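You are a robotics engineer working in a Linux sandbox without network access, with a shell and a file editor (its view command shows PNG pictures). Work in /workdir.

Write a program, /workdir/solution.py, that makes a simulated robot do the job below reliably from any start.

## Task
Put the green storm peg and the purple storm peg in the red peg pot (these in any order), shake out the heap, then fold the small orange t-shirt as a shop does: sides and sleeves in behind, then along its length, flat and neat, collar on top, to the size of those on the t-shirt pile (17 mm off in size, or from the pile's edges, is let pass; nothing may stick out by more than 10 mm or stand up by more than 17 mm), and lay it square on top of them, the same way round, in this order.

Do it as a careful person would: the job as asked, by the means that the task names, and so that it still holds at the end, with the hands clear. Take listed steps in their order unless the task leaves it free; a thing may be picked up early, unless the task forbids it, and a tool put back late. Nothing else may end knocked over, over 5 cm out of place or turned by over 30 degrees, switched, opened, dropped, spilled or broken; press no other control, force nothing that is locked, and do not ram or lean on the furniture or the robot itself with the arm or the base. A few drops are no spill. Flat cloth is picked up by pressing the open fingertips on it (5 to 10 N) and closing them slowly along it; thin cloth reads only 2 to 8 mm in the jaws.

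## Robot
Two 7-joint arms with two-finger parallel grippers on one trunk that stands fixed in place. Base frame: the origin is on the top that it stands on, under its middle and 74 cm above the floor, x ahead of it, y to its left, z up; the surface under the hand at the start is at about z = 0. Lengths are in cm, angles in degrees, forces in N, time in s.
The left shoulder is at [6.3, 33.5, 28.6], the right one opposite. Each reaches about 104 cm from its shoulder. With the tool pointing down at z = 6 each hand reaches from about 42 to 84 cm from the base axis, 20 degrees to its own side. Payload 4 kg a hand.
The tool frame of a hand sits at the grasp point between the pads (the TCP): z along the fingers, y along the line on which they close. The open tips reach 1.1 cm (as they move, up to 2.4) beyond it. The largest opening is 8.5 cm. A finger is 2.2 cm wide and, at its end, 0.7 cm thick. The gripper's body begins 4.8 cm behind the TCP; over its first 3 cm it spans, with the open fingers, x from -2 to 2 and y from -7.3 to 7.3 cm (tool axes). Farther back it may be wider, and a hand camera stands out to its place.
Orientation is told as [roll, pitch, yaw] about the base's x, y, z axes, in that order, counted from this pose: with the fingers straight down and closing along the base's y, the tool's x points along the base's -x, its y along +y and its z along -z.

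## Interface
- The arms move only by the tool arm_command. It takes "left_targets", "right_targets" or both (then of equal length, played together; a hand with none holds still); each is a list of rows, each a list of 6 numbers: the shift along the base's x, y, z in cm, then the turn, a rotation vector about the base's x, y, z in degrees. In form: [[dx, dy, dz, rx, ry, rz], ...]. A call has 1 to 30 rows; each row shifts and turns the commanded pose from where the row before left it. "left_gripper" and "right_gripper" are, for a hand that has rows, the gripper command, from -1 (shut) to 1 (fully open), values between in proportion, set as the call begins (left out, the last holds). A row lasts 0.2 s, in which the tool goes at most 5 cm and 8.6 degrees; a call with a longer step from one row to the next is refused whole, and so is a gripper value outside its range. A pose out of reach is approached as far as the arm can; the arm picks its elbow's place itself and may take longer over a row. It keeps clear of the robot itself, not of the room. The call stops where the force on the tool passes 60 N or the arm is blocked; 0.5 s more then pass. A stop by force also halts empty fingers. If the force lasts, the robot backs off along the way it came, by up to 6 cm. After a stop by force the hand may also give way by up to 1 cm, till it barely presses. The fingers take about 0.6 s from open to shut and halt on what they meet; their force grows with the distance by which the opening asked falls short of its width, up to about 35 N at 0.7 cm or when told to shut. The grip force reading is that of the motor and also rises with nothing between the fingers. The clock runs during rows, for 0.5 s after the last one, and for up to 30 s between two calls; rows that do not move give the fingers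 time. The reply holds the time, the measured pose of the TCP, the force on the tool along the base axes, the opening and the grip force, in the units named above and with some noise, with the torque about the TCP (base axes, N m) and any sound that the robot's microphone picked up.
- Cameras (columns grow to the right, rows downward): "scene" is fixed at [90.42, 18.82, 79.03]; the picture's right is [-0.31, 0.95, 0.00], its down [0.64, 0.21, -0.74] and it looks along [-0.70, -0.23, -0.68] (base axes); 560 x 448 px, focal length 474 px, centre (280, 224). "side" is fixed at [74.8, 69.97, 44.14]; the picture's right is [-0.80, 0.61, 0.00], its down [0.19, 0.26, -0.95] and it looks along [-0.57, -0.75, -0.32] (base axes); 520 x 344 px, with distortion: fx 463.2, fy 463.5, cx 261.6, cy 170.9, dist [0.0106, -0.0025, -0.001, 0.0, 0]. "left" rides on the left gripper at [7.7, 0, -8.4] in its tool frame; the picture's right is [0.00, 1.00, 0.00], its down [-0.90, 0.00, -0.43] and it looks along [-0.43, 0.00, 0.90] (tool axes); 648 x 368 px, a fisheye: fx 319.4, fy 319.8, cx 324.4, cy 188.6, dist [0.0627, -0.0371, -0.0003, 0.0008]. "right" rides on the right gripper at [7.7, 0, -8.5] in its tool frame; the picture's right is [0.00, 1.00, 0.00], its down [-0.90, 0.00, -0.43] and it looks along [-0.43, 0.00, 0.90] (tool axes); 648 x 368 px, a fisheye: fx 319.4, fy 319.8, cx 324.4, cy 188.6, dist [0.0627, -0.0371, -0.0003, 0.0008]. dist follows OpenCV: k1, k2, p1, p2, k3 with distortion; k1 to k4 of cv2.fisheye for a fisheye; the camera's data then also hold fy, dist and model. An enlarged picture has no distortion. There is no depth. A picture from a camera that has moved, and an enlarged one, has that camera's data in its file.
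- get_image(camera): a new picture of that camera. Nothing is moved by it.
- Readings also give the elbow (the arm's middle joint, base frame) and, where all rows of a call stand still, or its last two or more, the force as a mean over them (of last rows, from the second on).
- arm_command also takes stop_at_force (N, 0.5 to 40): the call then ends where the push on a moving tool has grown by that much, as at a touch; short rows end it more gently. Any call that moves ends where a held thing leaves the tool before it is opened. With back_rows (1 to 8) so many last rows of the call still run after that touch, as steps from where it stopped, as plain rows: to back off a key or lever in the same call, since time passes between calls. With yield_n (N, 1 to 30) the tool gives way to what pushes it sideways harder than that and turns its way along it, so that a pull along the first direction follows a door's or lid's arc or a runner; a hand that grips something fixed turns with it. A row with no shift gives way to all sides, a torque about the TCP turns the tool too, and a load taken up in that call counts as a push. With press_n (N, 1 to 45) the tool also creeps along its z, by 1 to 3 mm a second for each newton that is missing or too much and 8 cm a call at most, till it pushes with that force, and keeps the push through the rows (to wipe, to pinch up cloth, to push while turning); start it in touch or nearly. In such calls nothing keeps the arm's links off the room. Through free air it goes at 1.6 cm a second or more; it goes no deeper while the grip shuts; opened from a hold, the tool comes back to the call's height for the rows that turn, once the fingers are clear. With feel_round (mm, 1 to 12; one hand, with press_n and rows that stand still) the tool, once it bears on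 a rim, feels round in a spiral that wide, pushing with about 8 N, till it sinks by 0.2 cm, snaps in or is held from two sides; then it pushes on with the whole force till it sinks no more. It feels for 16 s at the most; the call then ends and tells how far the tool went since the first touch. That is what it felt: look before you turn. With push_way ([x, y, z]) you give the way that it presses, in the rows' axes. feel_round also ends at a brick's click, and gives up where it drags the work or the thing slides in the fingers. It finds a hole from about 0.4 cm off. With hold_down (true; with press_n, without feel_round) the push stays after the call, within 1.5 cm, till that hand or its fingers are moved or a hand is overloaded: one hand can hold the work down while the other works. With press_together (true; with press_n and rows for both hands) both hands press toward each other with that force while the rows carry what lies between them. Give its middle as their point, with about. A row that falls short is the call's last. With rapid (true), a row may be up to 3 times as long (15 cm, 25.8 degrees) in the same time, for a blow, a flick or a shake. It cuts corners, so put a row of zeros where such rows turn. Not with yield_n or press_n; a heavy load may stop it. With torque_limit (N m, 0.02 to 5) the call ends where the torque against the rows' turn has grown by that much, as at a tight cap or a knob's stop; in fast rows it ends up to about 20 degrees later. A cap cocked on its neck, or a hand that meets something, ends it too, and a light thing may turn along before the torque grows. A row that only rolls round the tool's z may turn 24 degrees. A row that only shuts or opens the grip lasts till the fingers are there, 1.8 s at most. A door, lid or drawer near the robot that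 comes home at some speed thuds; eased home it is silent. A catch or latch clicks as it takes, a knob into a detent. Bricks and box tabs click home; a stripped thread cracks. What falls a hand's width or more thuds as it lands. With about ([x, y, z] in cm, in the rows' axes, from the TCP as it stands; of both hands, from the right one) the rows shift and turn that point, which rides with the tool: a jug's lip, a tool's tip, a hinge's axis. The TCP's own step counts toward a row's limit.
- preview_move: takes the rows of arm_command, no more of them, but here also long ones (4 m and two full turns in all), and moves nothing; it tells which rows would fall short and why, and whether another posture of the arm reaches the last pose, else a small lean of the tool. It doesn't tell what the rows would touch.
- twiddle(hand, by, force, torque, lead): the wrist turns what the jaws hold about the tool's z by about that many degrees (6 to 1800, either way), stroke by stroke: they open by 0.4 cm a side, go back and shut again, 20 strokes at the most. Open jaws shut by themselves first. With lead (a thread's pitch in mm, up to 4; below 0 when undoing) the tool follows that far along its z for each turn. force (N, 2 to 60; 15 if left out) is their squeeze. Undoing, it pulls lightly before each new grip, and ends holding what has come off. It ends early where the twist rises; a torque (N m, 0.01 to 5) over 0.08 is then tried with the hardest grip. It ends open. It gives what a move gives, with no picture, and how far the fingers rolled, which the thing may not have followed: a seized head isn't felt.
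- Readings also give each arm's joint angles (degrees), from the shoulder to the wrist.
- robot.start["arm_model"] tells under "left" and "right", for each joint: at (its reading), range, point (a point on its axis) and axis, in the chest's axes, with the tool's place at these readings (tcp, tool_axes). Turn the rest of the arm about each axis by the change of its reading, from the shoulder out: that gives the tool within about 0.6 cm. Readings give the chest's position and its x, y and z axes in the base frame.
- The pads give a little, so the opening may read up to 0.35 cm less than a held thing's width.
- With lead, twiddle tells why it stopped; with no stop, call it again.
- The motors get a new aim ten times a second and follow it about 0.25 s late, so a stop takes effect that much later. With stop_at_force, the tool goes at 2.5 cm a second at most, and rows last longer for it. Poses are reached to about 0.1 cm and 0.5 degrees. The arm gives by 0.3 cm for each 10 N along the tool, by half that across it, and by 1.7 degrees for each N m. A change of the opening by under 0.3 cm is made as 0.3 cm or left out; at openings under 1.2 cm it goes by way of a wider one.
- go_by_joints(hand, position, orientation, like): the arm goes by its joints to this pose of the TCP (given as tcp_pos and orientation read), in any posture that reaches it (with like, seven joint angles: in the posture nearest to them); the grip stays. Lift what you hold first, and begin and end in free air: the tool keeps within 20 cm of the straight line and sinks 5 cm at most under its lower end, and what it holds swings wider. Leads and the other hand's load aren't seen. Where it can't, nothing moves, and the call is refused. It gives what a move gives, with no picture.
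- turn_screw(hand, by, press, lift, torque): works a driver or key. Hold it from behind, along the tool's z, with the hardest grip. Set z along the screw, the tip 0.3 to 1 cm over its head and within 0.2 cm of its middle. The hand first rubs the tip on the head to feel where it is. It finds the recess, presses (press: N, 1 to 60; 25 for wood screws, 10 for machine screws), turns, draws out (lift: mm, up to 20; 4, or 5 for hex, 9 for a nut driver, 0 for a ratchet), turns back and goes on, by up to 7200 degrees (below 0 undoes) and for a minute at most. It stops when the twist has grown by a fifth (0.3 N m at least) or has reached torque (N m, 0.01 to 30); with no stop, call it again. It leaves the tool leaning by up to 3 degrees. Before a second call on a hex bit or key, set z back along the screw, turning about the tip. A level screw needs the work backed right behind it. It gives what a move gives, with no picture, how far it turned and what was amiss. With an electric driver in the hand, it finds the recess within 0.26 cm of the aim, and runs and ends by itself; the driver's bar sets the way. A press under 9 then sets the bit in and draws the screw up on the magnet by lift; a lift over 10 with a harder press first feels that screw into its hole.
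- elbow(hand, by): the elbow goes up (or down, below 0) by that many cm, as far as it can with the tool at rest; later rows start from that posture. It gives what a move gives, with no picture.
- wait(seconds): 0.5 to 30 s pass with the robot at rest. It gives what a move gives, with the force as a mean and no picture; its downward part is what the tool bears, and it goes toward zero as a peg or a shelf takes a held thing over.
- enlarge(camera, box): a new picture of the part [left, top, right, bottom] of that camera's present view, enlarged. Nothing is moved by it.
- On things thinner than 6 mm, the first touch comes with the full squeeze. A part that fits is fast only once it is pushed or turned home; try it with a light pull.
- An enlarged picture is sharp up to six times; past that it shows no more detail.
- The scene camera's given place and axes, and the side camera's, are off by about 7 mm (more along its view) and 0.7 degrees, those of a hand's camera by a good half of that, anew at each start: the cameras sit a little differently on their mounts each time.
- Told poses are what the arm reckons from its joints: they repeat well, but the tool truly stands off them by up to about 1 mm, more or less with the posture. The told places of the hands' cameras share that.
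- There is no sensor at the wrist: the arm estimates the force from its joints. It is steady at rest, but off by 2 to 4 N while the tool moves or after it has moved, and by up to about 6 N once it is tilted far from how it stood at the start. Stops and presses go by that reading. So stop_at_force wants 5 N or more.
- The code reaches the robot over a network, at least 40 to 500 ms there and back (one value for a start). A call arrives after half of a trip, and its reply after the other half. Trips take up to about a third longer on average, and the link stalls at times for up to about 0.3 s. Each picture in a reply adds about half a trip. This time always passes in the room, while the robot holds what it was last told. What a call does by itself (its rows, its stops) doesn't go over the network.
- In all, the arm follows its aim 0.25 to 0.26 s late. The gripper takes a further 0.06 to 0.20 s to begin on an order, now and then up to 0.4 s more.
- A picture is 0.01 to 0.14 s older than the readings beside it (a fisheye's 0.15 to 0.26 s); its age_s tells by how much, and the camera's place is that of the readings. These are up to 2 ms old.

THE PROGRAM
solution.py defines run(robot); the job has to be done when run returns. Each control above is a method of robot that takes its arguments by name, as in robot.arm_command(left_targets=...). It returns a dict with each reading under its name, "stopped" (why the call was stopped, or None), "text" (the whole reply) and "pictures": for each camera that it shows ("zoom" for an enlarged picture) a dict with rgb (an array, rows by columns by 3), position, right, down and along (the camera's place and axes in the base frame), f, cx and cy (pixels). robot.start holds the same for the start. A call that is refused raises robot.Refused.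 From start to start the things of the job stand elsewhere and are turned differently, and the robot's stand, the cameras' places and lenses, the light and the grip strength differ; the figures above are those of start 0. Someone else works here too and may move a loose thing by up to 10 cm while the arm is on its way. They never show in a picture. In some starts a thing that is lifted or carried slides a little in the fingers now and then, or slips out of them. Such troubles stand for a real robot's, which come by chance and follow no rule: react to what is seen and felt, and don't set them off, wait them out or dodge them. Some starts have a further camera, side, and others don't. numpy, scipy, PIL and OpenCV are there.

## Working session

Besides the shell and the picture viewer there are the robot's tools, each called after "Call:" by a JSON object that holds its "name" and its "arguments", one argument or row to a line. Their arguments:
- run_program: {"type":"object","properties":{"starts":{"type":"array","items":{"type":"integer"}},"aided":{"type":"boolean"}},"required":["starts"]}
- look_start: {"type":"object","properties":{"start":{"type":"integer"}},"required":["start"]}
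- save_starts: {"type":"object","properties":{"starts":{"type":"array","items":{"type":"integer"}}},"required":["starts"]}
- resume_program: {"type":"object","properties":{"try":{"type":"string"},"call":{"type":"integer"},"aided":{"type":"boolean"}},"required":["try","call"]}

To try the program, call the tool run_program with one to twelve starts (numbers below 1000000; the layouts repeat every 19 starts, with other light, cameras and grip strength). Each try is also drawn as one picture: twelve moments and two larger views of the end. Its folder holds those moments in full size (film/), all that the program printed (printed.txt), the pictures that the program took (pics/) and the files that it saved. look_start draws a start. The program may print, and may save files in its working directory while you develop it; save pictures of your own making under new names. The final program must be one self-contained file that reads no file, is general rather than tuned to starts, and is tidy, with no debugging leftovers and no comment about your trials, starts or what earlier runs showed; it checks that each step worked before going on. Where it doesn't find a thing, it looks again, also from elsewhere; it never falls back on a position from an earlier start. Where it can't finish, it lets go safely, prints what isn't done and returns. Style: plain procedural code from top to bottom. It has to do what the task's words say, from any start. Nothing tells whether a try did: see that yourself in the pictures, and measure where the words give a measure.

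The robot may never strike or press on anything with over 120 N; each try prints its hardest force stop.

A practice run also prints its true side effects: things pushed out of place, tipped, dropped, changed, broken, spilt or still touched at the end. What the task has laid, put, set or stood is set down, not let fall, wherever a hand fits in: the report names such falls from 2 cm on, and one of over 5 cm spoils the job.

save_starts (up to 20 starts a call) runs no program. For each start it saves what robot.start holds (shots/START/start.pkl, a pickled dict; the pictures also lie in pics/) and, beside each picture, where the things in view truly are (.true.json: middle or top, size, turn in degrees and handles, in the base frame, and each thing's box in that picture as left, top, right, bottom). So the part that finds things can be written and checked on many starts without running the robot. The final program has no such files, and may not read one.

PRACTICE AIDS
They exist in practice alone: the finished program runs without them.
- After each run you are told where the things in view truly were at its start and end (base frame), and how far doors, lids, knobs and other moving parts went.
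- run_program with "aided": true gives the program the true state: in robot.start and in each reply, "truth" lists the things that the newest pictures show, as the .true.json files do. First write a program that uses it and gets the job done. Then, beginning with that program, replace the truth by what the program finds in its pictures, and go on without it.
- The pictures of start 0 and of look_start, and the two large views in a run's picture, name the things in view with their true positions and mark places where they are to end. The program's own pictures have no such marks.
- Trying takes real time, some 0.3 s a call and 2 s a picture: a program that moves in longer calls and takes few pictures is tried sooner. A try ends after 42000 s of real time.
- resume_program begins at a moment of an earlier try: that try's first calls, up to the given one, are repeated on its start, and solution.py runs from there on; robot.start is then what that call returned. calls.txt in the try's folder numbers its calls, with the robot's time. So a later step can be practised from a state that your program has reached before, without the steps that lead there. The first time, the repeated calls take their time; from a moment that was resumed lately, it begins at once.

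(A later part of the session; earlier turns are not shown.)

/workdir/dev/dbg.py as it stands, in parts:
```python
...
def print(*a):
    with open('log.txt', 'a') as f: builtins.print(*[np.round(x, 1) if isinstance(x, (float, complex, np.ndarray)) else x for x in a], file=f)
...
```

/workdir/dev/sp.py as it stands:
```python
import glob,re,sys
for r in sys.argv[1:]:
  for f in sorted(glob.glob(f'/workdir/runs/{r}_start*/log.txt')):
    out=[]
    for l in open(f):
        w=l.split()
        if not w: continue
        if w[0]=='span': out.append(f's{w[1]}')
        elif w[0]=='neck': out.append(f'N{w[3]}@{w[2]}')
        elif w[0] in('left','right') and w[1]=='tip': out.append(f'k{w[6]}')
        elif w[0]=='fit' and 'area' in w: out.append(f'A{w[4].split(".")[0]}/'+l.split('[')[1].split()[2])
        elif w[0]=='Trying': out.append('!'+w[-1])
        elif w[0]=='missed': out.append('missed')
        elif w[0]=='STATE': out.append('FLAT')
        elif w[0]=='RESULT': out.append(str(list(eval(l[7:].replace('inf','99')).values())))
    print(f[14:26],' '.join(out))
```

```bash
cd /workdir/dev; python3 lays.py 023; python3 sp.py 023; grep -h JUDGE ../runs/023_start{857,858,874,888,899,911}/log.txt | cut -c1-260 | awk 'NR%1==0' | head -60
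```

```text
023_857 0 len 23.8 sh 11.0 inner [3.  3.2] outer [10.2 10.4] gw [0.76, 0.79] [0.68, 0.76] hemz [1.9 1.9] end 3.5 first [-2.1 -0.4 -0.9 -0.1] last [ 0.2 -0.7 -0.8  0.3] 1.4
023_858 0 len 24.6 sh 11.4 inner [2. 2.] outer [10.3 10.4] gw [0.85, 0.89] [0.81, 0.85] hemz [1.3 1.2] end 2.8 first [-0.6 -0.7  0.2 -0.2] last [ 0.1 -0.3  0.  -0.2] 2.2
023_867 0 len 25.4 sh 12.0 inner [2.3 2.5] outer [10.7 10.9] gw [0.76, 0.72] [0.76, 0.68] hemz [ 0.4 -1.6] end 3.6 first [ 1.  -1.  -0.2  0.2] last [ 0.7 -0.7 -0.4  0.1] 1.1
023_874 0 len 24.1 sh 11.3 inner [2.7 2.7] outer [10.5 10.5] gw [0.9, 0.9] [0.8, 0.83] hemz [1.6 2.7] end 3.3 first [-0.6  0.8  0.2  0.5] last [-0.6  1.   0.1  0.5] 4.8
023_879 0 len 23.7 sh 11.2 inner [3.2 3.3] outer [10.4 10.6] gw [0.85, 0.64] [0.75, 0.6] hemz [-21.2   2.4] end 3.6 first [-1.1  1.8 -0.1  1.4] last [-0.8  2.1 -0.3  1.6] 5.5
023_888 0 len 24.2 sh 11.1 inner [2.5 2.6] outer [10.3 10.3] gw [0.88, 0.88] [0.84, 0.84] hemz [ 2.4 -0.3] end 3.2 first [-1.  -0.2  0.4 -0.1] last [-0.3 -0.3  0.  -0.1] 3.3
023_891 0 len 24.7 sh 11.5 inner [1.9 2. ] outer [10.3 10.4] gw [0.96, 0.83] [0.88, 0.81] hemz [2.7 2.7] end 2.8 first [-0.3 -0.9 -0.7 -0. ] last [-0.3 -0.9 -0.7 -0. ] 2.1
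023_899 0 len 24.1 sh 11.2 inner [2.9 3. ] outer [10.5 10.6] gw [0.81, 0.75] [0.75, 0.72] hemz [2.1 0.7] end 3.5 first [-1.1  0.   0.3  0.4] last [-1.3  0.2  0.5  0.5] 1.3
023_903 0 len 23.8 sh 10.9 inner [2.9 2.9] outer [10.1 10.1] gw [0.85, 0.8] [0.8, 0.72] hemz [1.7 1.4] end 3.4 first [-1.7  0.2 -0.1  0.5] last [0.2 0.1 0.8 1.4] 10.3
023_906 0 len 23.2 sh 11.0 inner [3. 3.] outer [10.2 10.2] gw [0.77, 0.83] [0.71, 0.77] hemz [1.7 2.9] end 3.3 first [ 1.1 -2.8  0.9 -0.1] last [ 0.6 -2.   0.8 -0.2] -3.7
023_911 0 len 24.4 sh 11.3 inner [2.3 2.2] outer [10.6 10.5] gw [0.73, 0.81] [0.67, 0.76] hemz [0.5 2. ] end 3.0 first [-1.1  0.8 -0.3  0.8] last [-1.3  1.3 -0.2  0.6] 4.5
023_start857 s52.4 N8.8@-38.6 k44 k30 A1435/1.8 FLAT [0.34, 0.46, 0.5, 0.47, 0.38, 0.28] [0.34, 0.46, 0.5, 0.47, 0.38, 0.28]
023_start858 s51.8 N6.8@-39.3 k30 k30 A1403/2.7 N14.5@-24.4 k44 k30 A1438/0.7 FLAT [0.15, 0.15, 0.79, 0.59, 0.34, 0.3] [0.15, 0.15, 0.79, 0.59, 0.34, 0.3]
023_start862 s52.8 N4.4@-47.0 k44 k30 A1432/2.8 N9.7@2.0 k30 k30 A1409/3.1 N9.4@2.3 k44 k30 A1379/2.7 N17.4@14.2 !show s51.1 N7.6@46.5 k30 k44 A1271/4.9 N17.5@-9.4 !show s52.4 N6.4@40.7 k30 k44 A1285/5.6 N19.7@-5.5 !show [99]
023_start867 s53.9 N5.7@-48.9 k44 k30 !back s53.6 N10.2@-40.2 k44 k30 A1198/6.4 N20.9@-176.8 !show s53.0 N5.7@-28.9 k44 k44 A1430/1.3 FLAT [0.29, 0.49, 1.91, 0.47, 0.46, 0.22] [0.29, 0.49, 1.91, 0.47, 0.46, 0.22]
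023_start874 s52.0 N7.2@-46.2 k44 k30 A1457/1.8 FLAT [0.42, 0.7, 0.42, 0.47, 0.25, 0.31] [0.42, 0.7, 0.42, 0.47, 0.25, 0.31]
023_start879 s52.1 N4.9@-46.5 k44 k30 A1401/3.4 N9.4@-3.1 k44 k30 A1428/4. N8.0@1.4 k44 k30 A1473/1. FLAT [0.86, 1.25, 6.32, 0.59, 0.19, 0.28] [0.86, 1.25, 6.32, 0.59, 0.19, 0.28]
023_start888 s53.3 N14.4@-53.5 k30 k30 A1222/4.8 N18.3@3.7 !show s50.8 N6.6@41.4 k23 k44 A1389/3.8 N10.6@2.1 k44 k44 A1437/3.1 N7.5@5.7 k44 k44 A1454/2.5 N7.9@4.8 k44 k44 A1472/1.2 FLAT [0.37, 0.24, 0.5, 0.53, 0.64, 0.31] [0.37, 0.24, 0.5, 0.53, 0.64, 0.31]
023_start891 s53.2 N5.6@-33.3 k44 k44 A1479/1.4 FLAT [99]
023_start899 s53.4 N5.2@-39.7 k44 k30 A1444/1.3 FLAT [0.63, 0.81, 0.2, 0.35, 0.21, 0.3] [0.63, 0.81, 0.2, 0.35, 0.21, 0.3]
023_start903 s53.4 N4.6@-45.2 k44 k30 A1415/2.3 N10.4@0.6 k44 k44 A1485/1.2 FLAT [1.32, 1.49, 0.14, 0.53, 0.28, 0.33] [1.32, 1.49, 0.14, 0.53, 0.28, 0.33]
023_start906 s52.1 N5.7@-42.7 k44 k30 A1425/2. N7.3@0.5 k44 k30 A1448/1.8 FLAT [0.57, 0.99, 0.3, 0.47, 0.23, 0.31] [0.57, 0.99, 0.3, 0.47, 0.23, 0.31]
023_start911 s50.8 N3.9@-41.7 k44 k44 A1457/0.9 FLAT [0.23, 0.8, 0.27, 0.35, 0.21, 0.28] [0.23, 0.8, 0.27, 0.35, 0.21, 0.28]
JUDGE beyond [-2.1 -0.4 -0.9 -0.1] size [-2.6 -1. ] skew 0.0 bulges [0.1 0.3] ledges [1.1 0.6] fold 0.6 collar [ 7.8 10.2 10.   9.6  9.2  9.2  9.6 10.4 10.6] top 4.6 2.6 print 35.5 (-6+0.4j)
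JUDGE beyond [-0.1 -0.5 -0.9  0.2] size [-0.7 -0.7] skew 0.0 bulges [0.  0.2] ledges [9. 9.] fold 0.6 collar [ 9.3 10.5 11.5 10.6 10.  10.  10.5 11.2 10.5] top 5.0 2.5 print 35.0 (-5.2+0.1j)
JUDGE beyond [ 0.2 -0.6 -0.8  0.2] size [-0.5 -0.6] skew 0.7 bulges [0.1 0.2] ledges [1.  0.6] fold 0.5 collar [ 9.8 10.7 11.5 10.5 10.1 10.2 10.8 11.2 10.6] top 2.9 2.1 print 35.3 (-4.6+0.1j)
JUDGE beyond [-0.2 -0.4 -0.8  0.2] size [-0.7 -0.6] skew -0.4 bulges [0.  0.1] ledges [1.1 0.6] fold 0.8 collar [ 9.6 10.4 11.3 10.6  9.5  9.8 10.6 11.  10.6] top 3.4 2.2 print 34.1 (-5.1+0.1j)
JUDGE beyond [-0.1 -0.4 -1.1  0.6] size [-0.6 -0.5] skew -0.6 bulges [0.1 0.2] ledges [0.9 0.6] fold 0.8 collar [ 9.6 10.6 11.5 10.6  9.6  9.7 10.3 10.8 10.4] top 3.3 2.0 print 33.0 (-5.1-0.6j)
JUDGE beyond [-0.1 -0.4 -1.1  0.6] size [-0.6 -0.5] skew -0.6 bulges [0.1 0.1] ledges [1.  0.6] fold 0.7 collar [ 9.6 10.6 11.6 10.6  9.6  9.7 10.4 10.8 10.5] top 3.3 2.1 print 32.6 (-5.1-0.4j)
JUDGE beyond [ 0.2 -0.7 -0.8  0.3] size [-0.6 -0.5] skew 1.4 bulges [0.1 0.3] ledges [1.1 0.6] fold 0.3 collar [ 9.8 10.6 11.5 10.5  9.9 10.2 10.8 11.  10.6] top 3.5 2.2 print 31.6 (-4.3+0.1j)
JUDGE beyond [-0.6 -0.7  0.2 -0.2] size [-1.3  0. ] skew 0.0 bulges [0.7 0.4] ledges [2.2 1.5] fold 0.3 collar [10.4  9.9  9.   9.2 10.4 11.2 11.  10.4  7.2] top 4.4 2.6 print 35.4 (-4.6+0j)
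JUDGE beyond [ 0.  -0.3  0.  -0.2] size [-0.3 -0.2] skew 0.6 bulges [0.8 0.1] ledges [0.6 1. ] fold 0.5 collar [11.1 11.7 10.8 10.2 10.  11.3 10.7 10.7  7. ] top 3.2 2.1 print 32.1 (-4.5-0.1j)
JUDGE beyond [-0.1 -0.3  0.  -0.2] size [-0.4 -0.2] skew 0.0 bulges [0.7 0.1] ledges [0.6 0.8] fold 0.5 collar [11.  11.7 10.8 10.2  9.9 11.2 10.5 10.7  7.1] top 3.2 2.1 print 32.7 (-4.6-0.2j)
JUDGE beyond [-0.1 -0.2  0.  -0.1] size [-0.3 -0.1] skew 1.1 bulges [0.8 0.1] ledges [0.6 0.9] fold 0.5 collar [10.9 11.6 10.8 10.3 10.  11.3 10.6 10.8  7.1] top 3.1 2.1 print 32.8 (-4.7-0.2j)
JUDGE beyond [-0.1 -0.2  0.  -0.2] size [-0.3 -0.2] skew 0.0 bulges [0.7 0.1] ledges [0.6 1. ] fold 0.5 collar [11.2 11.7 10.9 10.2 10.  11.2 10.6 10.7  7.2] top 3.2 2.2 print 32.4 (-5.1-0.2j)
JUDGE beyond [ 0.  -0.2  0.  -0.1] size [-0.2 -0.1] skew 1.3 bulges [0.8 0.1] ledges [0.6 0.8] fold 0.4 collar [11.  11.7 10.7 10.4  9.9 11.2 10.6 10.7  7.1] top 3.2 2.2 print 31.7 (-5-0.4j)
JUDGE beyond [ 0.  -0.2  0.  -0.1] size [-0.2 -0.1] skew 1.4 bulges [0.8 0.1] ledges [0.6 0.7] fold 0.4 collar [10.9 11.7 10.7 10.3  9.9 11.2 10.6 10.7  7.1] top 3.3 2.2 print 31.6 (-5-0.4j)
JUDGE beyond [ 0.1 -0.3  0.  -0.2] size [-0.2 -0.2] skew 2.2 bulges [0.9 0.2] ledges [0.6 0.6] fold 0.4 collar [11.  11.6 10.6 10.3 10.2 11.4 10.8 10.9  7.3] top 3.5 2.3 print 30.0 (-4.3+0.3j)
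JUDGE beyond [-0.6  0.8  0.2  0.5] size [0.1 0.7] skew 4.4 bulges [0.3 0.1] ledges [1.1 0.9] fold 0.5 collar [10.2 10.8 11.  11.9 10.5 10.4 10.9 11.8 10.8] top 2.9 2.3 print 33.7 (-6.1+1.1j)
JUDGE beyond [-0.6  1.   0.1  0.6] size [0.3 0.7] skew 4.9 bulges [0.4 0.1] ledges [0.9 0.6] fold 0.3 collar [10.  10.7 11.2 11.4 10.7 10.4 10.8 11.9 10.7] top 2.7 1.9 print 32.3 (-6.2+1j)
JUDGE beyond [-1.   1.1  0.2  0.6] size [0.  0.8] skew 4.1 bulges [0.4 0.3] ledges [0.8 0.6] fold 0.5 collar [10.  10.7 11.  11.8 10.5 10.1 10.7 11.8 10.6] top 2.9 2.0 print 31.8 (-6.5+1.1j)
JUDGE beyond [-0.7  1.1  0.1  0.8] size [0.3 0.9] skew 4.4 bulges [0.4 0.1] ledges [0.8 0.6] fold 0.4 collar [10.  10.8 11.4 11.4 10.5  9.9 10.6 11.6 10.3] top 2.8 1.9 print 30.8 (-6.4+0.5j)
JUDGE beyond [-0.7  1.1  0.1  0.8] size [0.3 0.9] skew 4.4 bulges [0.4 0.2] ledges [0.9 0.6] fold 0.4 collar [ 9.9 10.8 11.4 11.3 10.5  9.9 10.6 11.6 10.4] top 2.7 1.9 print 29.9 (-6.5+0.7j)
JUDGE beyond [-0.6  1.   0.1  0.5] size [0.3 0.6] skew 4.8 bulges [0.4 0.1] ledges [0.6 0.6] fold 0.5 collar [10.  10.8 11.3 11.4 10.8 10.3 10.8 11.9 10.8] top 2.8 2.0 print 29.1 (-5.9+1.1j)
JUDGE beyond [-1.  -0.2  0.4 -0.1] size [-1.2  0.3] skew -3.1 bulges [0.2 0.9] ledges [6.8 0.6] fold 1.5 collar [ 8.  10.3  9.   8.8  9.5 10.3 11.2 10.1  9.6] top 4.5 2.8 print 33.0 (-6.2+0.7j)
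JUDGE beyond [-0.4 -0.2  0.1 -0.3] size [-0.6 -0.2] skew 0.0 bulges [0.3 0.2] ledges [1.  0.7] fold 0.9 collar [10.3 11.  11.7 10.6  9.5  9.9 11.1 10.2  9.7] top 3.1 2.3 print 31.8 (-5.8+0.7j)
JUDGE beyond [-0.6 -0.2  0.1 -0.3] size [-0.8 -0.2] skew 0.0 bulges [0.3 0.2] ledges [1.1 0.6] fold 0.8 collar [ 9.5 10.9 11.4 10.5  9.2  9.9 11.  10.1  9.6] top 3.4 2.2 print 31.3 (-6.1+0.7j)
JUDGE beyond [-0.6 -0.2 -0.2  0.1] size [-0.8 -0.1] skew 0.0 bulges [0.3 0.2] ledges [2.1 0.6] fold 0.7 collar [ 9.3 10.9 11.3 10.8  9.4  9.9 10.8  9.9  9.4] top 3.3 2.2 print 29.6 (-6.1+0.1j)
JUDGE beyond [-0.6 -0.1 -0.1  0.1] size [-0.7  0. ] skew 2.9 bulges [0.7 0.1] ledges [0.6 0.6] fold 0.5 collar [10.2 10.7 11.5 10.1  9.5 10.8 10.6 10.2  9.2] top 3.4 2.3 print 28.4 (-6.1+0.2j)
JUDGE beyond [-0.3 -0.3  0.  -0.1] size [-0.6 -0.1] skew 3.3 bulges [0.6 0.2] ledges [4.7 0.7] fold 0.5 collar [ 9.8 10.6 11.5 10.6  9.9 10.4 11.4 10.5 10. ] top 3.2 2.2 print 27.2 (-5.4+0.8j)
JUDGE beyond [-1.1  0.   0.3  0.4] size [-1.1  0.7] skew 0.0 bulges [0.1 0.3] ledges [0.6 0.6] fold 0.1 collar [ 9.   9.6 10.7  9.8  9.2  9.8 10.6 10.9 10. ] top 3.2 2.4 print 33.7 (-6.7+0.3j)
JUDGE beyond [-1.4  0.3  0.3  0.6] size [-1.1  0.9] skew 0.0 bulges [0.2 0.2] ledges [0.6 0.6] fold 0.3 collar [ 9.2 10.  11.  10.   9.4  9.8 10.6 10.9 10.2] top 2.8 2.2 print 33.3 (-6.8+0.2j)
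JUDGE beyond [-1.8  0.4  0.2  0.6] size [-1.4  0.8] skew 0.0 bulges [0.1 0.2] ledges [0.6 0.6] fold 0.3 collar [ 9.1  9.9 10.9  9.9  9.2  9.7 11.  10.4 10.1] top 3.1 2.2 print 33.0 (-7+0.1j)
JUDGE beyond [-1.8  0.5 -0.3  0.8] size [-1.3  0.5] skew -0.6 bulges [0.1 0.2] ledges [0.6 0.6] fold 0.2 collar [ 9.2 10.  11.1 10.2  9.3  9.7 10.9 10.3 10.1] top 3.1 2.3 print 31.5 (-7-0.5j)
JUDGE beyond [-1.8  0.5 -0.2  0.8] size [-1.3  0.6] skew -0.7 bulges [0.1 0.2] ledges [0.6 0.6] fold 0.2 collar [ 9.2  9.9 11.  10.2  9.3  9.7 11.1 10.3 10.1] top 3.0 2.2 print 31.4 (-7-0.3j)
JUDGE beyond [-1.3  0.2  0.5  0.5] size [-1.1  1. ] skew 1.3 bulges [0.3 0.2] ledges [0.6 0.7] fold 0.4 collar [ 9.2 10.  11.2 10.   9.3  9.6 10.3 10.9 10. ] top 3.2 2.2 print 29.5 (-6.4+0.2j)
JUDGE beyond [-1.1  0.8 -0.3  0.8] size [-0.2  0.5] skew 5.3 bulges [0.1 0.2] ledges [0.6 0.9] fold 0.5 collar [ 9.8 10.6 11.3 10.3  9.9 10.1 11.3 10.5 10.1] top 3.4 2.3 print 36.4 (-6.7-0.6j)
JUDGE beyond [-1.4  1.3 -0.3  0.7] size [-0.   0.4] skew 4.5 bulges [0.2 0.3] ledges [0.6 0.8] fold 0.3 collar [10.1 10.7 11.4 10.4 10.1 10.2 11.3 10.7 10.3] top 2.8 2.2 print 35.5 (-6.8-0.6j)
JUDGE beyond [-1.8  1.4 -0.2  0.7] size [-0.3  0.5] skew 3.4 bulges [0.3 0.2] ledges [0.6 0.7] fold 0.2 collar [10.2 10.8 11.4 10.3  9.9 10.1 11.3 10.8 10.2] top 3.0 2.1 print 35.6 (-7-0.5j)
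JUDGE beyond [-1.7  1.5 -0.4  0.9] size [-0.1  0.5] skew 4.8 bulges [0.2 0.3] ledges [0.6 0.6] fold 0.4 collar [10.2 10.8 11.4 10.4 10.  10.3 11.4 10.7  9.8] top 3.1 2.1 print 33.8 (-7-1.1j)
JUDGE beyond [-1.6  1.4 -0.4  0.9] size [-0.1  0.5] skew 3.4 bulges [0.2 0.2] ledges [0.6 0.6] fold 0.3 collar [10.2 10.8 11.5 10.5 10.1 10.3 11.5 10.7 10.2] top 3.1 2.2 print 34.3 (-7-0.9j)
JUDGE beyond [-1.3  1.3 -0.2  0.6] size [0.1 0.4] skew 4.5 bulges [0.3 0.4] ledges [0.6 0.6] fold 0.2 collar [10.1 10.8 11.5 10.5 10.  10.3 11.4 10.8 10.3] top 3.2 2.2 print 31.9 (-6.6-0.5j)
```

```bash
cd /workdir/dev; python3 rv.py /workdir/v/a.png 1 023_857:3 023_858:2 023_867:2 023_874:1,2 023_888:2 023_899:1,2 023_911:1,2 023_906:1,2
```

```text
(no output)
```

View /workdir/v/a.png

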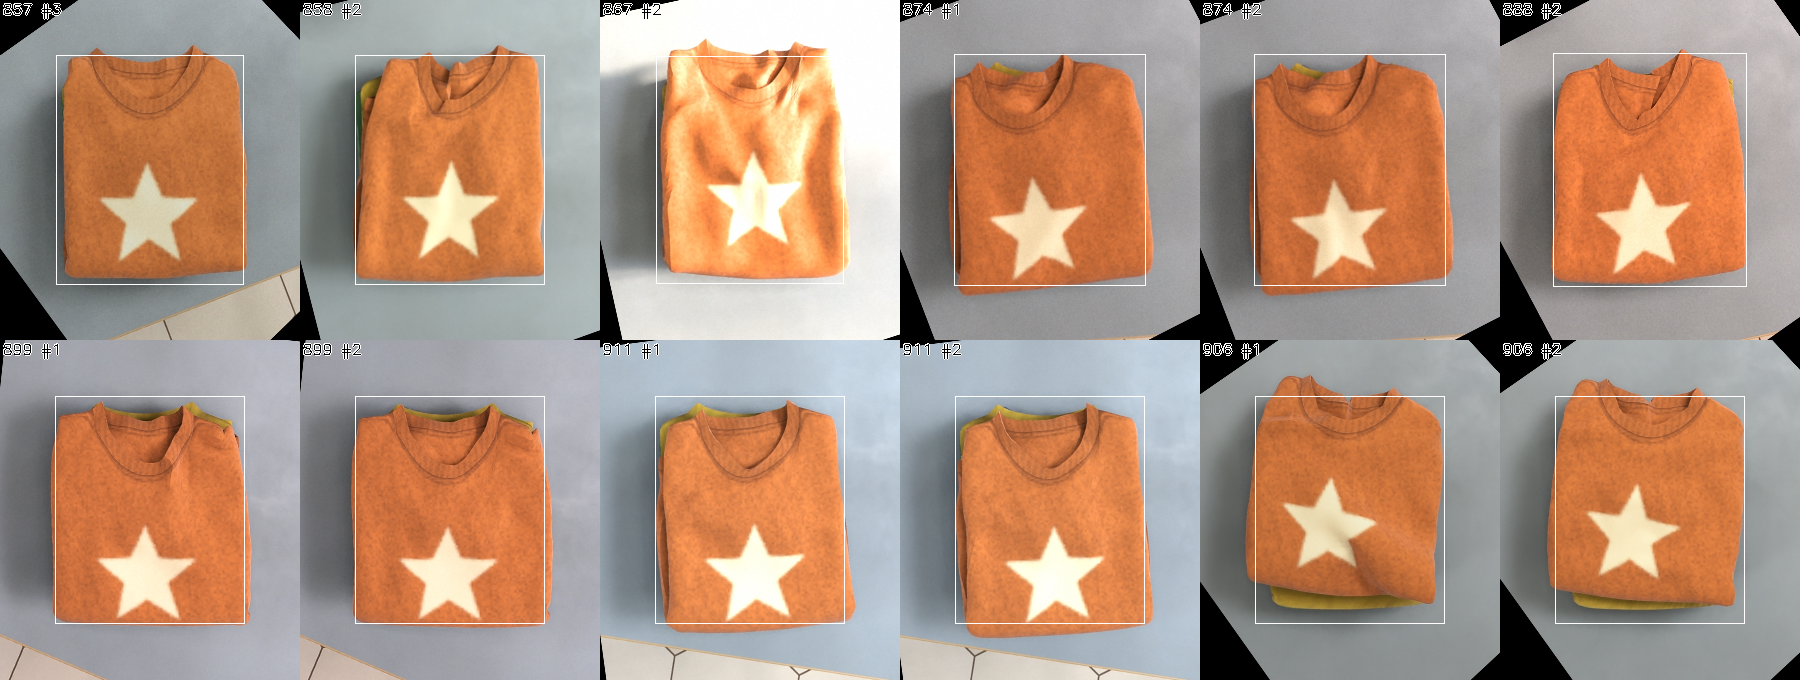

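```bash
cd /workdir/dev; cat > q1.py <<'E'
import re,glob,sys,numpy as np,collections
D=collections.defaultdict(list)
for f in sorted(glob.glob('/workdir/runs/02[0-3]_start*/log.txt')):
    L=open(f).read().split('\n')
    for i,l in enumerate(L):
        w=l.split()
        if len(w)>2 and w[1].endswith('glance/move'):
            for h,p,q in re.findall(r'([LR])\[(.*?)\] w\S+ F\S+ q\[(.*?)\]',l):
                q=np.array(eval(q)); 
                D[('/'.join(w[1].split('/')[:2]),h)].append((f[14:26],w[0],q,p,'swing' in L[i+1]))
for k,v in sorted(D.items()):
    Q=np.array([x[2] for x in v]); m=abs(Q[:,:5:2]).max(1)
    print(k,len(v),'med',np.median(Q,0).astype(int),'hist',np.histogram(m,[0,40,50,60,70,80,90,100,200])[0],'swings',sum(x[4] for x in v))
E
python3 q1.py; cd ../runs; grep -c blocked 02[0-3]_start*/log.txt | grep -v ':0'; grep -h blocked 02[0-3]_start*/log.txt | sed -E 's/^[0-9]+ (\S+) .*(\(.* hand\)): the arm was blocked (\([^)]*\)).*/\1 \2 \3/' | sort | uniq -c
```

```text
('drag/come_down', 'L') 150 med [ 26  11 -23 129   5  44 -48] hist [85 26 12 14  5  5  1  2] swings 3
('drag/come_down', 'R') 150 med [ 51  20   0 117  -6  48 -47] hist [19 16 44 30 19 15  6  1] swings 3
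('find_room/take_stock', 'L') 87 med [  7 -12 -16  82   2  97 -23] hist [65  9  5  6  1  0  0  1] swings 0
('find_room/take_stock', 'R') 87 med [ 41  -6  -3  78  10  98 -42] hist [33 13 22  9  8  2  0  0] swings 0
('glance/move', 'L') 12 med [ -31  -32  -84  128  -34   58 -101] hist [3 0 0 0 0 6 3 0] swings 0
('glance/move', 'R') 15 med [  93    6   10  131    2   44 -145] hist [1 4 0 1 0 1 1 7] swings 1
('inspect/close_ups', 'L') 348 med [  -1    4    2   80   13  103 -102] hist [215  32  40  27   7   5   2  20] swings 20
('lay_on_pile/close_ups', 'R') 98 med [ 53  14  -1  79  14  79 -58] hist [ 1 33 29 22 10  3  0  0] swings 0
('lay_on_pile/take_stock', 'L') 49 med [ -77   18 -135   81   25  103  -50] hist [ 0  1  0  0  0  0  0 48] swings 48
('lay_on_pile/take_stock', 'R') 49 med [ 54  -6   8  78  11  98 -44] hist [ 3 18  9  8 11  0  0  0] swings 48
('look/glance', 'L') 9 med [-25  15 -25  66   6 100   2] hist [9 0 0 0 0 0 0 0] swings 1
('look/glance', 'R') 9 med [ 74   8   6  64  12 103 -64] hist [0 0 0 3 4 1 0 1] swings 1
('look/look', 'L') 551 med [ -6  14   6  66  -1 101  13] hist [437  29  26  24  18   5   2  10] swings 18
('look/look', 'R') 551 med [ 61  16 -10  57  14 106 -65] hist [  2  42 144  98 117  96  42  10] swings 18
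('pinch/come_down', 'L') 506 med [ 19  27 -14 106   3  54 -26] hist [255  37  96  33  16  27  32  10] swings 17
('pinch/come_down', 'R') 499 med [ 21  33 -27  95  12  56 -40] hist [131  71 102  70  37  25  27  36] swings 16
('pot_pegs/glance', 'L') 72 med [-4 -2  2 87  0 95  6] hist [72  0  0  0  0  0  0  0] swings 0
('pot_pegs/peg_in_pot', 'R') 72 med [ 52  -6  37 124   4  67  -4] hist [21 13  6 12 14  2  2  2] swings 2
('pot_pegs/take_stock', 'L') 72 med [  4 -12 -18  82   2  97 -22] hist [72  0  0  0  0  0  0  0] swings 0
('pot_pegs/take_stock', 'R') 72 med [ 66  -7  17  78  13  99 -46] hist [ 2 16  2 35 16  1  0  0] swings 0
('shelve_shirt/lay_on_pile', 'L') 49 med [ 71   6  46  99  -4  77 -74] hist [ 1  0  0  0 48  0  0  0] swings 0
('shelve_shirt/lay_on_pile', 'R') 98 med [ 34  19 -10  76   3  85  22] hist [69 26  3  0  0  0  0  0] swings 0
('spread/take_hold', 'L') 52 med [-14  16  10  74  -2  91  24] hist [42  6  2  1  0  1  0  0] swings 0
('spread/take_hold', 'R') 35 med [ 0 12  5 79 -2 89  6] hist [29  3  0  0  0  0  0  3] swings 3
('survey/glance', 'L') 144 med [  2   1 -18  93   0  74  18] hist [142   2   0   0   0   0   0   0] swings 0
('survey/glance', 'R') 144 med [ 50   9  33  77  -1  95 -23] hist [36 32  4 66  6  0  0  0] swings 0
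021_start688/log.txt:1
021_start731/log.txt:4
021_start734/log.txt:1
021_start741/log.txt:1
021_start751/log.txt:1
021_start754/log.txt:1
022_start760/log.txt:5
022_start786/log.txt:1
022_start808/log.txt:1
022_start822/log.txt:1
022_start823/log.txt:2
023_start858/log.txt:1
023_start862/log.txt:8
023_start888/log.txt:1
023_start891/log.txt:2
023_start903/log.txt:1
023_start906/log.txt:1
023_start911/log.txt:2
      1 lay_on_pile/release/release/move (left hand) (arm near the other arm)
      3 lay_on_pile/release/release/move (right hand) (arm near the robot's body)
      1 pinch/come_down/glance/swing_to (left hand) (forearm on something outside)
      3 pull_straight/drag/lift/move (right hand) (arm near the robot's body)
      6 pull_straight/drag/lift/move (right hand) (forearm on the robot's body)
      1 release/release/lift/move (left hand) (arm near the other arm)
      6 shelve_shirt/fold_hem/pinch/come_down (left hand) (forearm on the robot's body)
      1 shelve_shirt/fold_hem/pinch/grip (left hand) (forearm on the robot's body)
     13 spread/pull_straight/drag/move (right hand) (forearm on the robot's body)
```

```bash
cd /workdir/runs; python3 - <<'E'
import re,glob,numpy as np
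for f in sorted(glob.glob('/workdir/runs/0[12]*_start*/log.txt')):
    P=[eval(m) for m in re.findall(r'pile (\[.*?\])',open(f).read())]
    Q=[eval(m) for m in re.findall(r'pot (\[.*?\])',open(f).read())]
    if P and Q:
        a,b=np.ptp(np.array(P),axis=0).max(),np.ptp(np.array(Q),axis=0).max()
        if a>0.3 or b>0.5: print(f[14:26],round(a,1),round(b,1))
E
```

```text
011_start133 2.4 0.1
011_start174 0.7 0.8
011_start195 0.5 0.0
011_start216 50.9 0.0
011_start237 0.7 0.3
011_start260 50.9 0.1
011_start280 0.5 0.0
011_start303 0.8 0.0
018_start324 0.0 1.4
018_start364 0.7 0.0
018_start444 1.0 0.1
018_start505 0.0 0.6
019_start573 0.5 0.1
019_start582 1.2 0.0
019_start596 0.1 0.8
019_start624 0.3 0.4
019_start626 0.5 31.0
021_start691 1.2 0.3
021_start702 0.4 0.1
021_start719 0.6 0.3
021_start733 0.3 0.1
021_start741 52.6 0.2
022_start760 0.3 0.0
022_start763 1.2 0.0
022_start812 52.4 0.4
022_start822 0.3 0.0
022_start834 0.2 0.7
023_start858 0.7 0.0
023_start862 0.7 1.1
023_start879 0.3 0.0
023_start906 0.3 0.2
023_start911 0.3 0.0
```

```bash
cd /workdir/runs; grep -o "pot \[[^]]*\] [^ ]*" 019_start626/log.txt | uniq -c; grep -o "pile \[[^]]*\]" 021_start741/log.txt | uniq -c; grep -B2 -A3 "something outside" 02*/log.txt | cut -c1-480; tail -5 019_start626/log.txt | cut -c1-300
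```

```text
     49 pot [29.3, -33.6] 0
      1 pot [25.2, -2.6] 1
      2 pot [26.1, -3.7] 4
      1 pot [26.1, -3.6] 3
      9 pot [25.4, -4.2] 4
     32 pot [25.0, -3.7] 0
     32 pile [37.2, 47.0, 5.2]
      1 pile [20.1, -5.5, -38.2]
      2 pile [37.2, 47.0, 5.2]
      1 pile [20.1, -5.5, -38.2]
      7 pile [37.2, 47.0, 5.2]
      3 pile [37.1, 47.0, 5.2]
      4 pile [37.2, 47.0, 5.2]
     29 pile [37.1, 47.0, 5.2]
      1 pile [20.1, -5.5, -38.2]
     10 pile [37.1, 47.0, 5.2]
      4 pile [37.2, 47.1, 5.2]
022_start760/log.txt-strip [9.3 9. ] [9.2 8.4] length 44.0 18.7 (-42.7+6.6j) (-42.1-6j)
022_start760/log.txt-151 pinch/come_down/glance/move t 317.2 real 2877   L[13.8,6.3,14,248.5,4.8,-1.8] w4.16 F[2,2,0] q[-42,-20,-102,129,-24,45,-112] R[14.1,-6.2,14.1,109,4.9,1.6] w4.19 F[2,-1,0] q[58,8,-22,130,12,41,-160]
022_start760/log.txt:152 pinch/come_down/glance/swing_to t 320.6 real 2884 stopped (left hand): the arm was blocked (forearm on something outside); the commanded pose is now the measured one  L[13.5,8.1,13.9,251.4,2.2,1.1] w4.16 F[1,2,1] q[-43,-43,-79,129,-44,67,-84]
022_start760/log.txt-153 fold_hem/pinch/come_down/move t 323.4 real 2896   L[13.8,6.4,1.1,248.6,4.5,-1.7] w4.16 F[0,1,2] q[-63,-44,-118,139,-73,36,-66] R[14,-6.3,1.1,108.5,4.8,1.5] w4.19 F[1,0,2] q[82,30,5,140,13,8,-162]
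022_start760/log.txt-154 shelve_shirt/fold_hem/pinch/come_down t 325.0 real 2922   L[13.7,6.2,0.7,248.5,4.4,-2.0] w4.16 F[0,2,1] q[-63,-44,-119,140,-75,36,-64] R[14.1,-6.3,0.5,108.5,4.8,1.5] w4.19 F[1,0,2] q[82,31,6,140,13,7,-162]
022_start760/log.txt-155 shelve_shirt/fold_hem/pinch/come_down t 326.7 real 2951 stopped in row 4 (left hand): the arm was blocked (forearm on the robot's body); the commanded pose is now the measured one  L[13,5.3,0.4,247.5,3.6,-3.6] w4.16 F[0,1,1] q[-64,-45,-120,140,-79,36,-60] R[14.1,-6.2,0.2,108.5,4.9,1.5] w4.19 F[1,-1,1] q[83,32,6,140,13,6,-162]
370 shelve_shirt/spread/look/snap scene pot [25.0, -3.7] 0 pile [40.4, 37.8, 5.2] 101.0 own [[34.1, 3.8, 0.4], [39.1, 4.2, 0.9], [46.9, 29.2, 0.2], [40.2, 21.7, 1.1]] neck [24.9, 24.7, 2.9] open 0.4 top 5.7 
neck (39+4.1j) -85.9 17.8
Trying again: the shirt's neck does not show
The shirt is not right: the shirt would not lie flat
END ['the shirt would not lie flat']
```

```bash
cd /workdir/runs; for f in 02[123]_start*/log.txt; do grep -m1 "fold_hem/pinch/come_down/move" $f | sed -E "s/.* L\[/${f:0:12} L[/" | cut -c1-200; done; grep -h "fold_hem.*blocked" 02*/log.txt | cut -c1-400
```

```text
021_start688 L[11.6,7.8,1.1,250.5,4.1,1.4] w4.21 F[0,0,1] q[-60,-42,-122,139,-66,34,-78] R[12.9,-5.1,1,110.6,4.6,1.7] w4.24 F[-1,-1,1] q[86,30,7,139,6,9,-155]
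021_start691 L[12.2,7.6,1.1,248.1,4.3,-0.0] w4.16 F[-3,0,0] q[-68,-37,-132,140,-65,25,-76] R[12.8,-5.6,1.1,108.1,4.6,1.5] w4.16 F[0,-1,-1] q[88,30,9,140,-2,8,-150]
021_start702 L[15.5,7.5,1.1,245.7,4.3,-0.9] w4.25 F[-2,-1,1] q[-68,-43,-120,140,-72,35,-59] R[15.6,-5,1.1,105.4,4.6,1.3] w4.21 F[0,-1,0] q[90,31,20,138,-31,12,-118]
021_start704 L[15.3,9.4,1.1,245.1,3.1,1.7] w5.44 F[1,2,1] q[-72,-40,-124,140,-66,32,-62] R[15.3,-3.5,1.1,105.1,4.6,1.3] w5.44 F[0,0,1] q[93,32,22,135,-31,14,-120]
021_start708 L[15.3,7.7,1.1,248.4,4.2,-1.0] w5.4 F[1,0,1] q[-68,-42,-120,140,-72,34,-62] R[15.8,-5.2,1.1,108.9,4.9,1.8] w5.4 F[0,-1,1] q[90,31,19,138,-31,10,-114]
021_start719 L[12.1,7.2,1.1,250.1,4.4,-0.7] w5.43 F[1,0,0] q[-67,-37,-130,140,-66,26,-77] R[12.7,-5.3,1.2,110.1,4.8,1.9] w5.4 F[0,-1,0] q[88,30,9,139,1,9,-152]
021_start731 L[11.8,8.1,1,244,3.7,0.9] w4.22 F[0,0,0] q[-53,-54,-104,140,-73,52,-61] R[12.5,-5.2,1.1,104,5,0.9] w4.22 F[0,-3,1] q[98,31,20,139,-29,12,-128]
021_start733 L[13.7,7.2,1,250.9,4.4,-0.8] w4.16 F[0,1,1] q[-68,-39,-127,140,-69,29,-72] R[14,-6.1,1.1,111.2,4.6,1.9] w4.16 F[1,1,1] q[89,30,14,141,-22,8,-124]
021_start734 L[14.7,5.3,1.1,250.6,4.9,-1.6] w4.2 F[-1,0,1] q[-67,-41,-125,137,-69,31,-72] R[15.2,-7.1,1.1,110.5,4.5,1.5] w4.24 F[2,1,1] q[82,29,9,141,-3,7,-141]
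021_start741 L[15.8,9.6,1.1,246.6,3.1,1.8] w5.45 F[2,1,1] q[-72,-42,-122,140,-67,34,-62] R[15.9,-3,1.1,106.8,4.6,1.6] w5.45 F[3,1,-2] q[89,32,18,134,-23,13,-125]
021_start751 L[12,6.8,1.1,247.1,4.4,-0.9] w5.4 F[0,-1,0] q[-71,-35,-137,140,-63,22,-78] R[13,-6.1,1.1,107.2,4.7,1.5] w5.43 F[3,-4,3] q[83,30,4,140,17,8,-170]
021_start754 L[12.4,7.7,1.2,248.7,4.4,0.2] w5.41 F[1,0,0] q[-69,-36,-133,140,-63,25,-78] R[12.5,-5.2,1.1,109,4.7,1.4] w5.41 F[3,-1,4] q[98,31,22,139,-35,12,-116]
022_start760 L[13.8,6.4,1.1,248.6,4.5,-1.7] w4.16 F[0,1,2] q[-63,-44,-118,139,-73,36,-66] R[14,-6.3,1.1,108.5,4.8,1.5] w4.19 F[1,0,2] q[82,30,5,140,13,8,-162]
022_start763 L[11.8,8,1.1,246.5,3.8,1.1] w4.17 F[1,0,1] q[-66,-38,-129,140,-63,28,-77] R[12,-4.5,1.1,106.6,4.6,1.4] w4.17 F[1,-2,1] q[96,31,18,138,-25,11,-130]
022_start778 L[14.9,6.7,1.1,249.9,4.7,-1.6] w4.24 F[-2,-2,0] q[-70,-39,-126,140,-71,29,-68] R[15.3,-5.9,1.2,109.7,4.7,1.7] w4.24 F[-1,0,2] q[88,30,16,140,-26,9,-119]
022_start780 L[14.6,7.9,1.1,248.5,3.9,0.1] w3.45 F[1,0,0] q[-67,-42,-121,140,-69,34,-66] R[15.3,-4.5,1.1,108.4,4.8,1.6] w3.45 F[0,-2,2] q[88,31,15,137,-17,11,-130]
022_start786 L[11.4,9.2,1.3,249.7,3.5,3.2] w3.44 F[0,-1,1] q[-60,-42,-121,140,-63,35,-79] R[11.8,-3.2,1,109.6,4.7,1.7] w3.44 F[-1,0,3] q[91,31,9,136,-2,11,-151]
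022_start791 L[14.2,6.2,1.2,250.3,4.7,-1.6] w3.39 F[-1,0,1] q[-71,-37,-131,139,-67,26,-74] R[15,-6.2,1.1,110.2,5.1,1.9] w3.46 F[0,0,0] q[85,30,12,140,-10,7,-135]
022_start800 L[11.5,6.7,1.1,249.7,4.3,-0.6] w4.16 F[2,1,1] q[-63,-40,-126,140,-67,30,-77] R[12.2,-5.8,1.1,109.7,4.8,1.6] w4.16 F[1,0,-1] q[91,30,11,140,-8,8,-144]
022_start808 L[11.6,6.6,1.1,252.4,4.9,-1.5] w4.22 F[0,1,0] q[-60,-41,-123,140,-71,31,-76] R[11.8,-5.9,1.1,112.2,4.7,1.9] w4.16 F[1,1,1] q[87,29,5,141,14,8,-164]
022_start812 L[11.7,5.6,1.2,249.7,4.7,-1.6] w4.21 F[0,0,-1] q[-66,-38,-131,139,-66,26,-80] R[12,-6.9,1.1,110.4,4.8,0.7] w4.21 F[-1,1,-2] q[89,29,9,141,2,8,-153]
022_start822 L[14.3,7.2,1.1,249.2,4.2,-1.1] w3.36 F[0,-1,0] q[-65,-43,-120,140,-72,35,-65] R[15,-5.1,1.1,109,4.8,1.5] w3.44 F[0,-1,1] q[86,30,12,138,-12,10,-134]
022_start823 L[11.8,8.6,1.1,248.2,3.9,2.2] w3.4 F[-1,-1,1] q[-61,-42,-122,140,-65,34,-75] R[11.3,-4.7,1.1,108.8,4.9,1.5] w3.37 F[-2,-1,1] q[92,30,10,138,-3,10,-152]
022_start834 L[11.5,8.3,1.1,248.5,4,2.2] w3.36 F[0,0,-1] q[-61,-41,-123,139,-64,33,-78] R[11.7,-4.1,1.1,108.6,4.9,1.5] w3.44 F[-1,1,2] q[90,30,9,137,2,11,-156]
023_start857 L[11.2,5.4,1.1,250.7,4.8,-1.7] w4.16 F[1,0,1] q[-58,-43,-121,138,-70,34,-77] R[12.3,-7.1,1.1,110.6,4.6,0.8] w4.25 F[0,0,2] q[89,29,10,142,-2,8,-148]
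023_start858 L[11.5,6.2,1.1,250.7,4.8,-1.6] w4.25 F[0,-1,3] q[-62,-40,-126,140,-70,29,-77] R[12.2,-6.2,1.1,110.5,4.8,1.8] w4.14 F[2,-1,-1] q[89,30,9,141,1,7,-151]
023_start867 L[11.9,6.3,1.1,250.4,4.8,-1.8] w4.16 F[-2,1,0] q[-62,-41,-124,140,-72,31,-73] R[12.7,-6.2,1.1,110.2,4.9,1.5] w4.2 F[-1,-1,1] q[91,30,13,141,-12,8,-138]
023_start874 L[15.4,9.4,1.1,247.6,3.2,1.7] w4.19 F[1,-1,0] q[-72,-40,-124,140,-66,32,-65] R[15.7,-3.8,1.1,107.6,4.8,1.6] w4.19 F[0,1,1] q[84,31,11,136,-6,11,-142]
023_start879 L[15,7.9,1.1,244.8,3.5,-0.2] w4.16 F[1,0,0] q[-68,-43,-120,140,-70,35,-60] R[15.2,-4.6,1.1,105,4.9,1.4] w4.24 F[0,0,1] q[96,32,25,138,-40,13,-111]
023_start888 L[11.3,6.1,1.2,251.4,4.8,-1.4] w4.24 F[-2,1,0] q[-58,-42,-121,139,-70,33,-78] R[11.3,-6.3,1,111.5,4.6,1.9] w4.24 F[0,0,2] q[96,30,16,142,-28,8,-123]
023_start891 L[11.6,6.3,1.1,249.8,4.5,-1.6] w4.21 F[-1,0,2] q[-62,-40,-124,140,-71,31,-74] R[11.9,-6.1,1.1,110.1,4.6,1.7] w4.21 F[0,-2,1] q[87,30,5,141,12,8,-164]
023_start899 L[11.5,6.4,1.1,249.4,4.5,-1.8] w4.15 F[-1,-1,2] q[-62,-40,-124,140,-71,30,-73] R[12.1,-5.9,1.1,109.2,4.7,1.7] w4.23 F[0,1,-1] q[88,30,7,140,5,8,-157]
023_start903 L[12,6.5,1.2,248.8,4.6,-2.1] w4.28 F[-1,1,1] q[-68,-37,-132,141,-69,24,-74] R[12.2,-5.9,1.1,109.2,4.6,1.6] w4.28 F[0,0,1] q[88,30,8,140,2,8,-154]
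023_start906 L[12.4,8.3,1.1,245.6,3.7,1.0] w4.17 F[-1,0,0] q[-59,-46,-114,140,-70,40,-65] R[12.5,-4.2,1.1,105.7,5.1,1.5] w4.2 F[1,0,0] q[97,31,20,138,-27,12,-129]
023_start911 L[16.5,7.5,1.1,248.9,4.8,-2.0] w4.23 F[1,-1,0] q[-70,-42,-120,140,-75,34,-58] R[18.2,-5.2,1.1,109.1,4.4,1.6] w4.17 F[0,1,1] q[80,31,13,137,-18,11,-122]
477 shelve_shirt/fold_hem/pinch/come_down t 1050.2 real 8734 stopped in row 4 (left hand): the arm was blocked (forearm on the robot's body); the commanded pose is now the measured one  L[15.8,5.9,0.1,248.2,3.8,-3.9] w5.41 F[1,1,-2] q[-71,-44,-122,140,-81,35,-53] R[15.4,-6,-0.1,108.5,4.2,1.2] w5.45 F[2,2,1] q[79,32,5,139,8,6,-154]
155 shelve_shirt/fold_hem/pinch/come_down t 326.7 real 2951 stopped in row 4 (left hand): the arm was blocked (forearm on the robot's body); the commanded pose is now the measured one  L[13,5.3,0.4,247.5,3.6,-3.6] w4.16 F[0,1,1] q[-64,-45,-120,140,-79,36,-60] R[14.1,-6.2,0.2,108.5,4.9,1.5] w4.19 F[1,-1,1] q[83,32,6,140,13,6,-162]
157 shelve_shirt/fold_hem/pinch/come_down t 329.7 real 3013 stopped in row 3 (left hand): the arm was blocked (forearm on the robot's body); the commanded pose is now the measured one  L[12.3,4.4,0.3,246.6,2.9,-5.2] w4.19 F[1,1,1] q[-64,-45,-121,140,-82,37,-57] R[14.1,-6.2,0.2,108.5,4.8,1.5] w4.19 F[0,0,2] q[83,32,6,140,13,6,-162]
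346 shelve_shirt/fold_hem/pinch/come_down t 733.4 real 8109 stopped in row 4 (left hand): the arm was blocked (forearm on the robot's body); the commanded pose is now the measured one  L[15.4,5.6,0.4,248.8,3.7,-3.6] w4.24 F[1,1,0] q[-70,-44,-122,139,-79,35,-57] R[15.6,-5.6,0.2,109.2,4.7,1.8] w4.24 F[0,-1,4] q[85,32,14,139,-28,7,-117]
347 shelve_shirt/fold_hem/pinch/come_down t 735.4 real 8138 stopped in row 4 (left hand): the arm was blocked (forearm on the robot's body); the commanded pose is now the measured one  L[15,4.6,0.3,248.4,3.2,-5.2] w4.24 F[0,2,1] q[-70,-44,-122,139,-82,36,-54] R[15.6,-5.6,0.2,109.2,4.7,1.8] w4.24 F[0,-1,2] q[85,32,14,139,-28,7,-117]
155 shelve_shirt/fold_hem/pinch/grip t 266.9 real 2603 stopped in row 1 (left hand): the arm was blocked (forearm on the robot's body); the commanded pose is now the measured one  L[14,6.4,0.5,248.5,4.3,-2.8] w0.27 F[0,2,6] q[-66,-44,-121,141,-78,34,-60] R[15.3,-4.9,0.4,108.8,5.1,2.3] w0.61 F[2,0,4] q[85,32,12,139,-13,7,-134]
172 shelve_shirt/fold_hem/pinch/come_down t 341.9 real 3425 stopped in row 3 (left hand): the arm was blocked (forearm on the robot's body); the commanded pose is now the measured one  L[11.8,7.5,0.3,244.9,3.1,-0.5] w4.2 F[0,-1,0] q[-60,-47,-116,141,-75,40,-61] R[12.4,-4.2,0.2,105.9,4.9,1.6] w4.23 F[1,1,2] q[95,32,17,138,-28,10,-128]
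```

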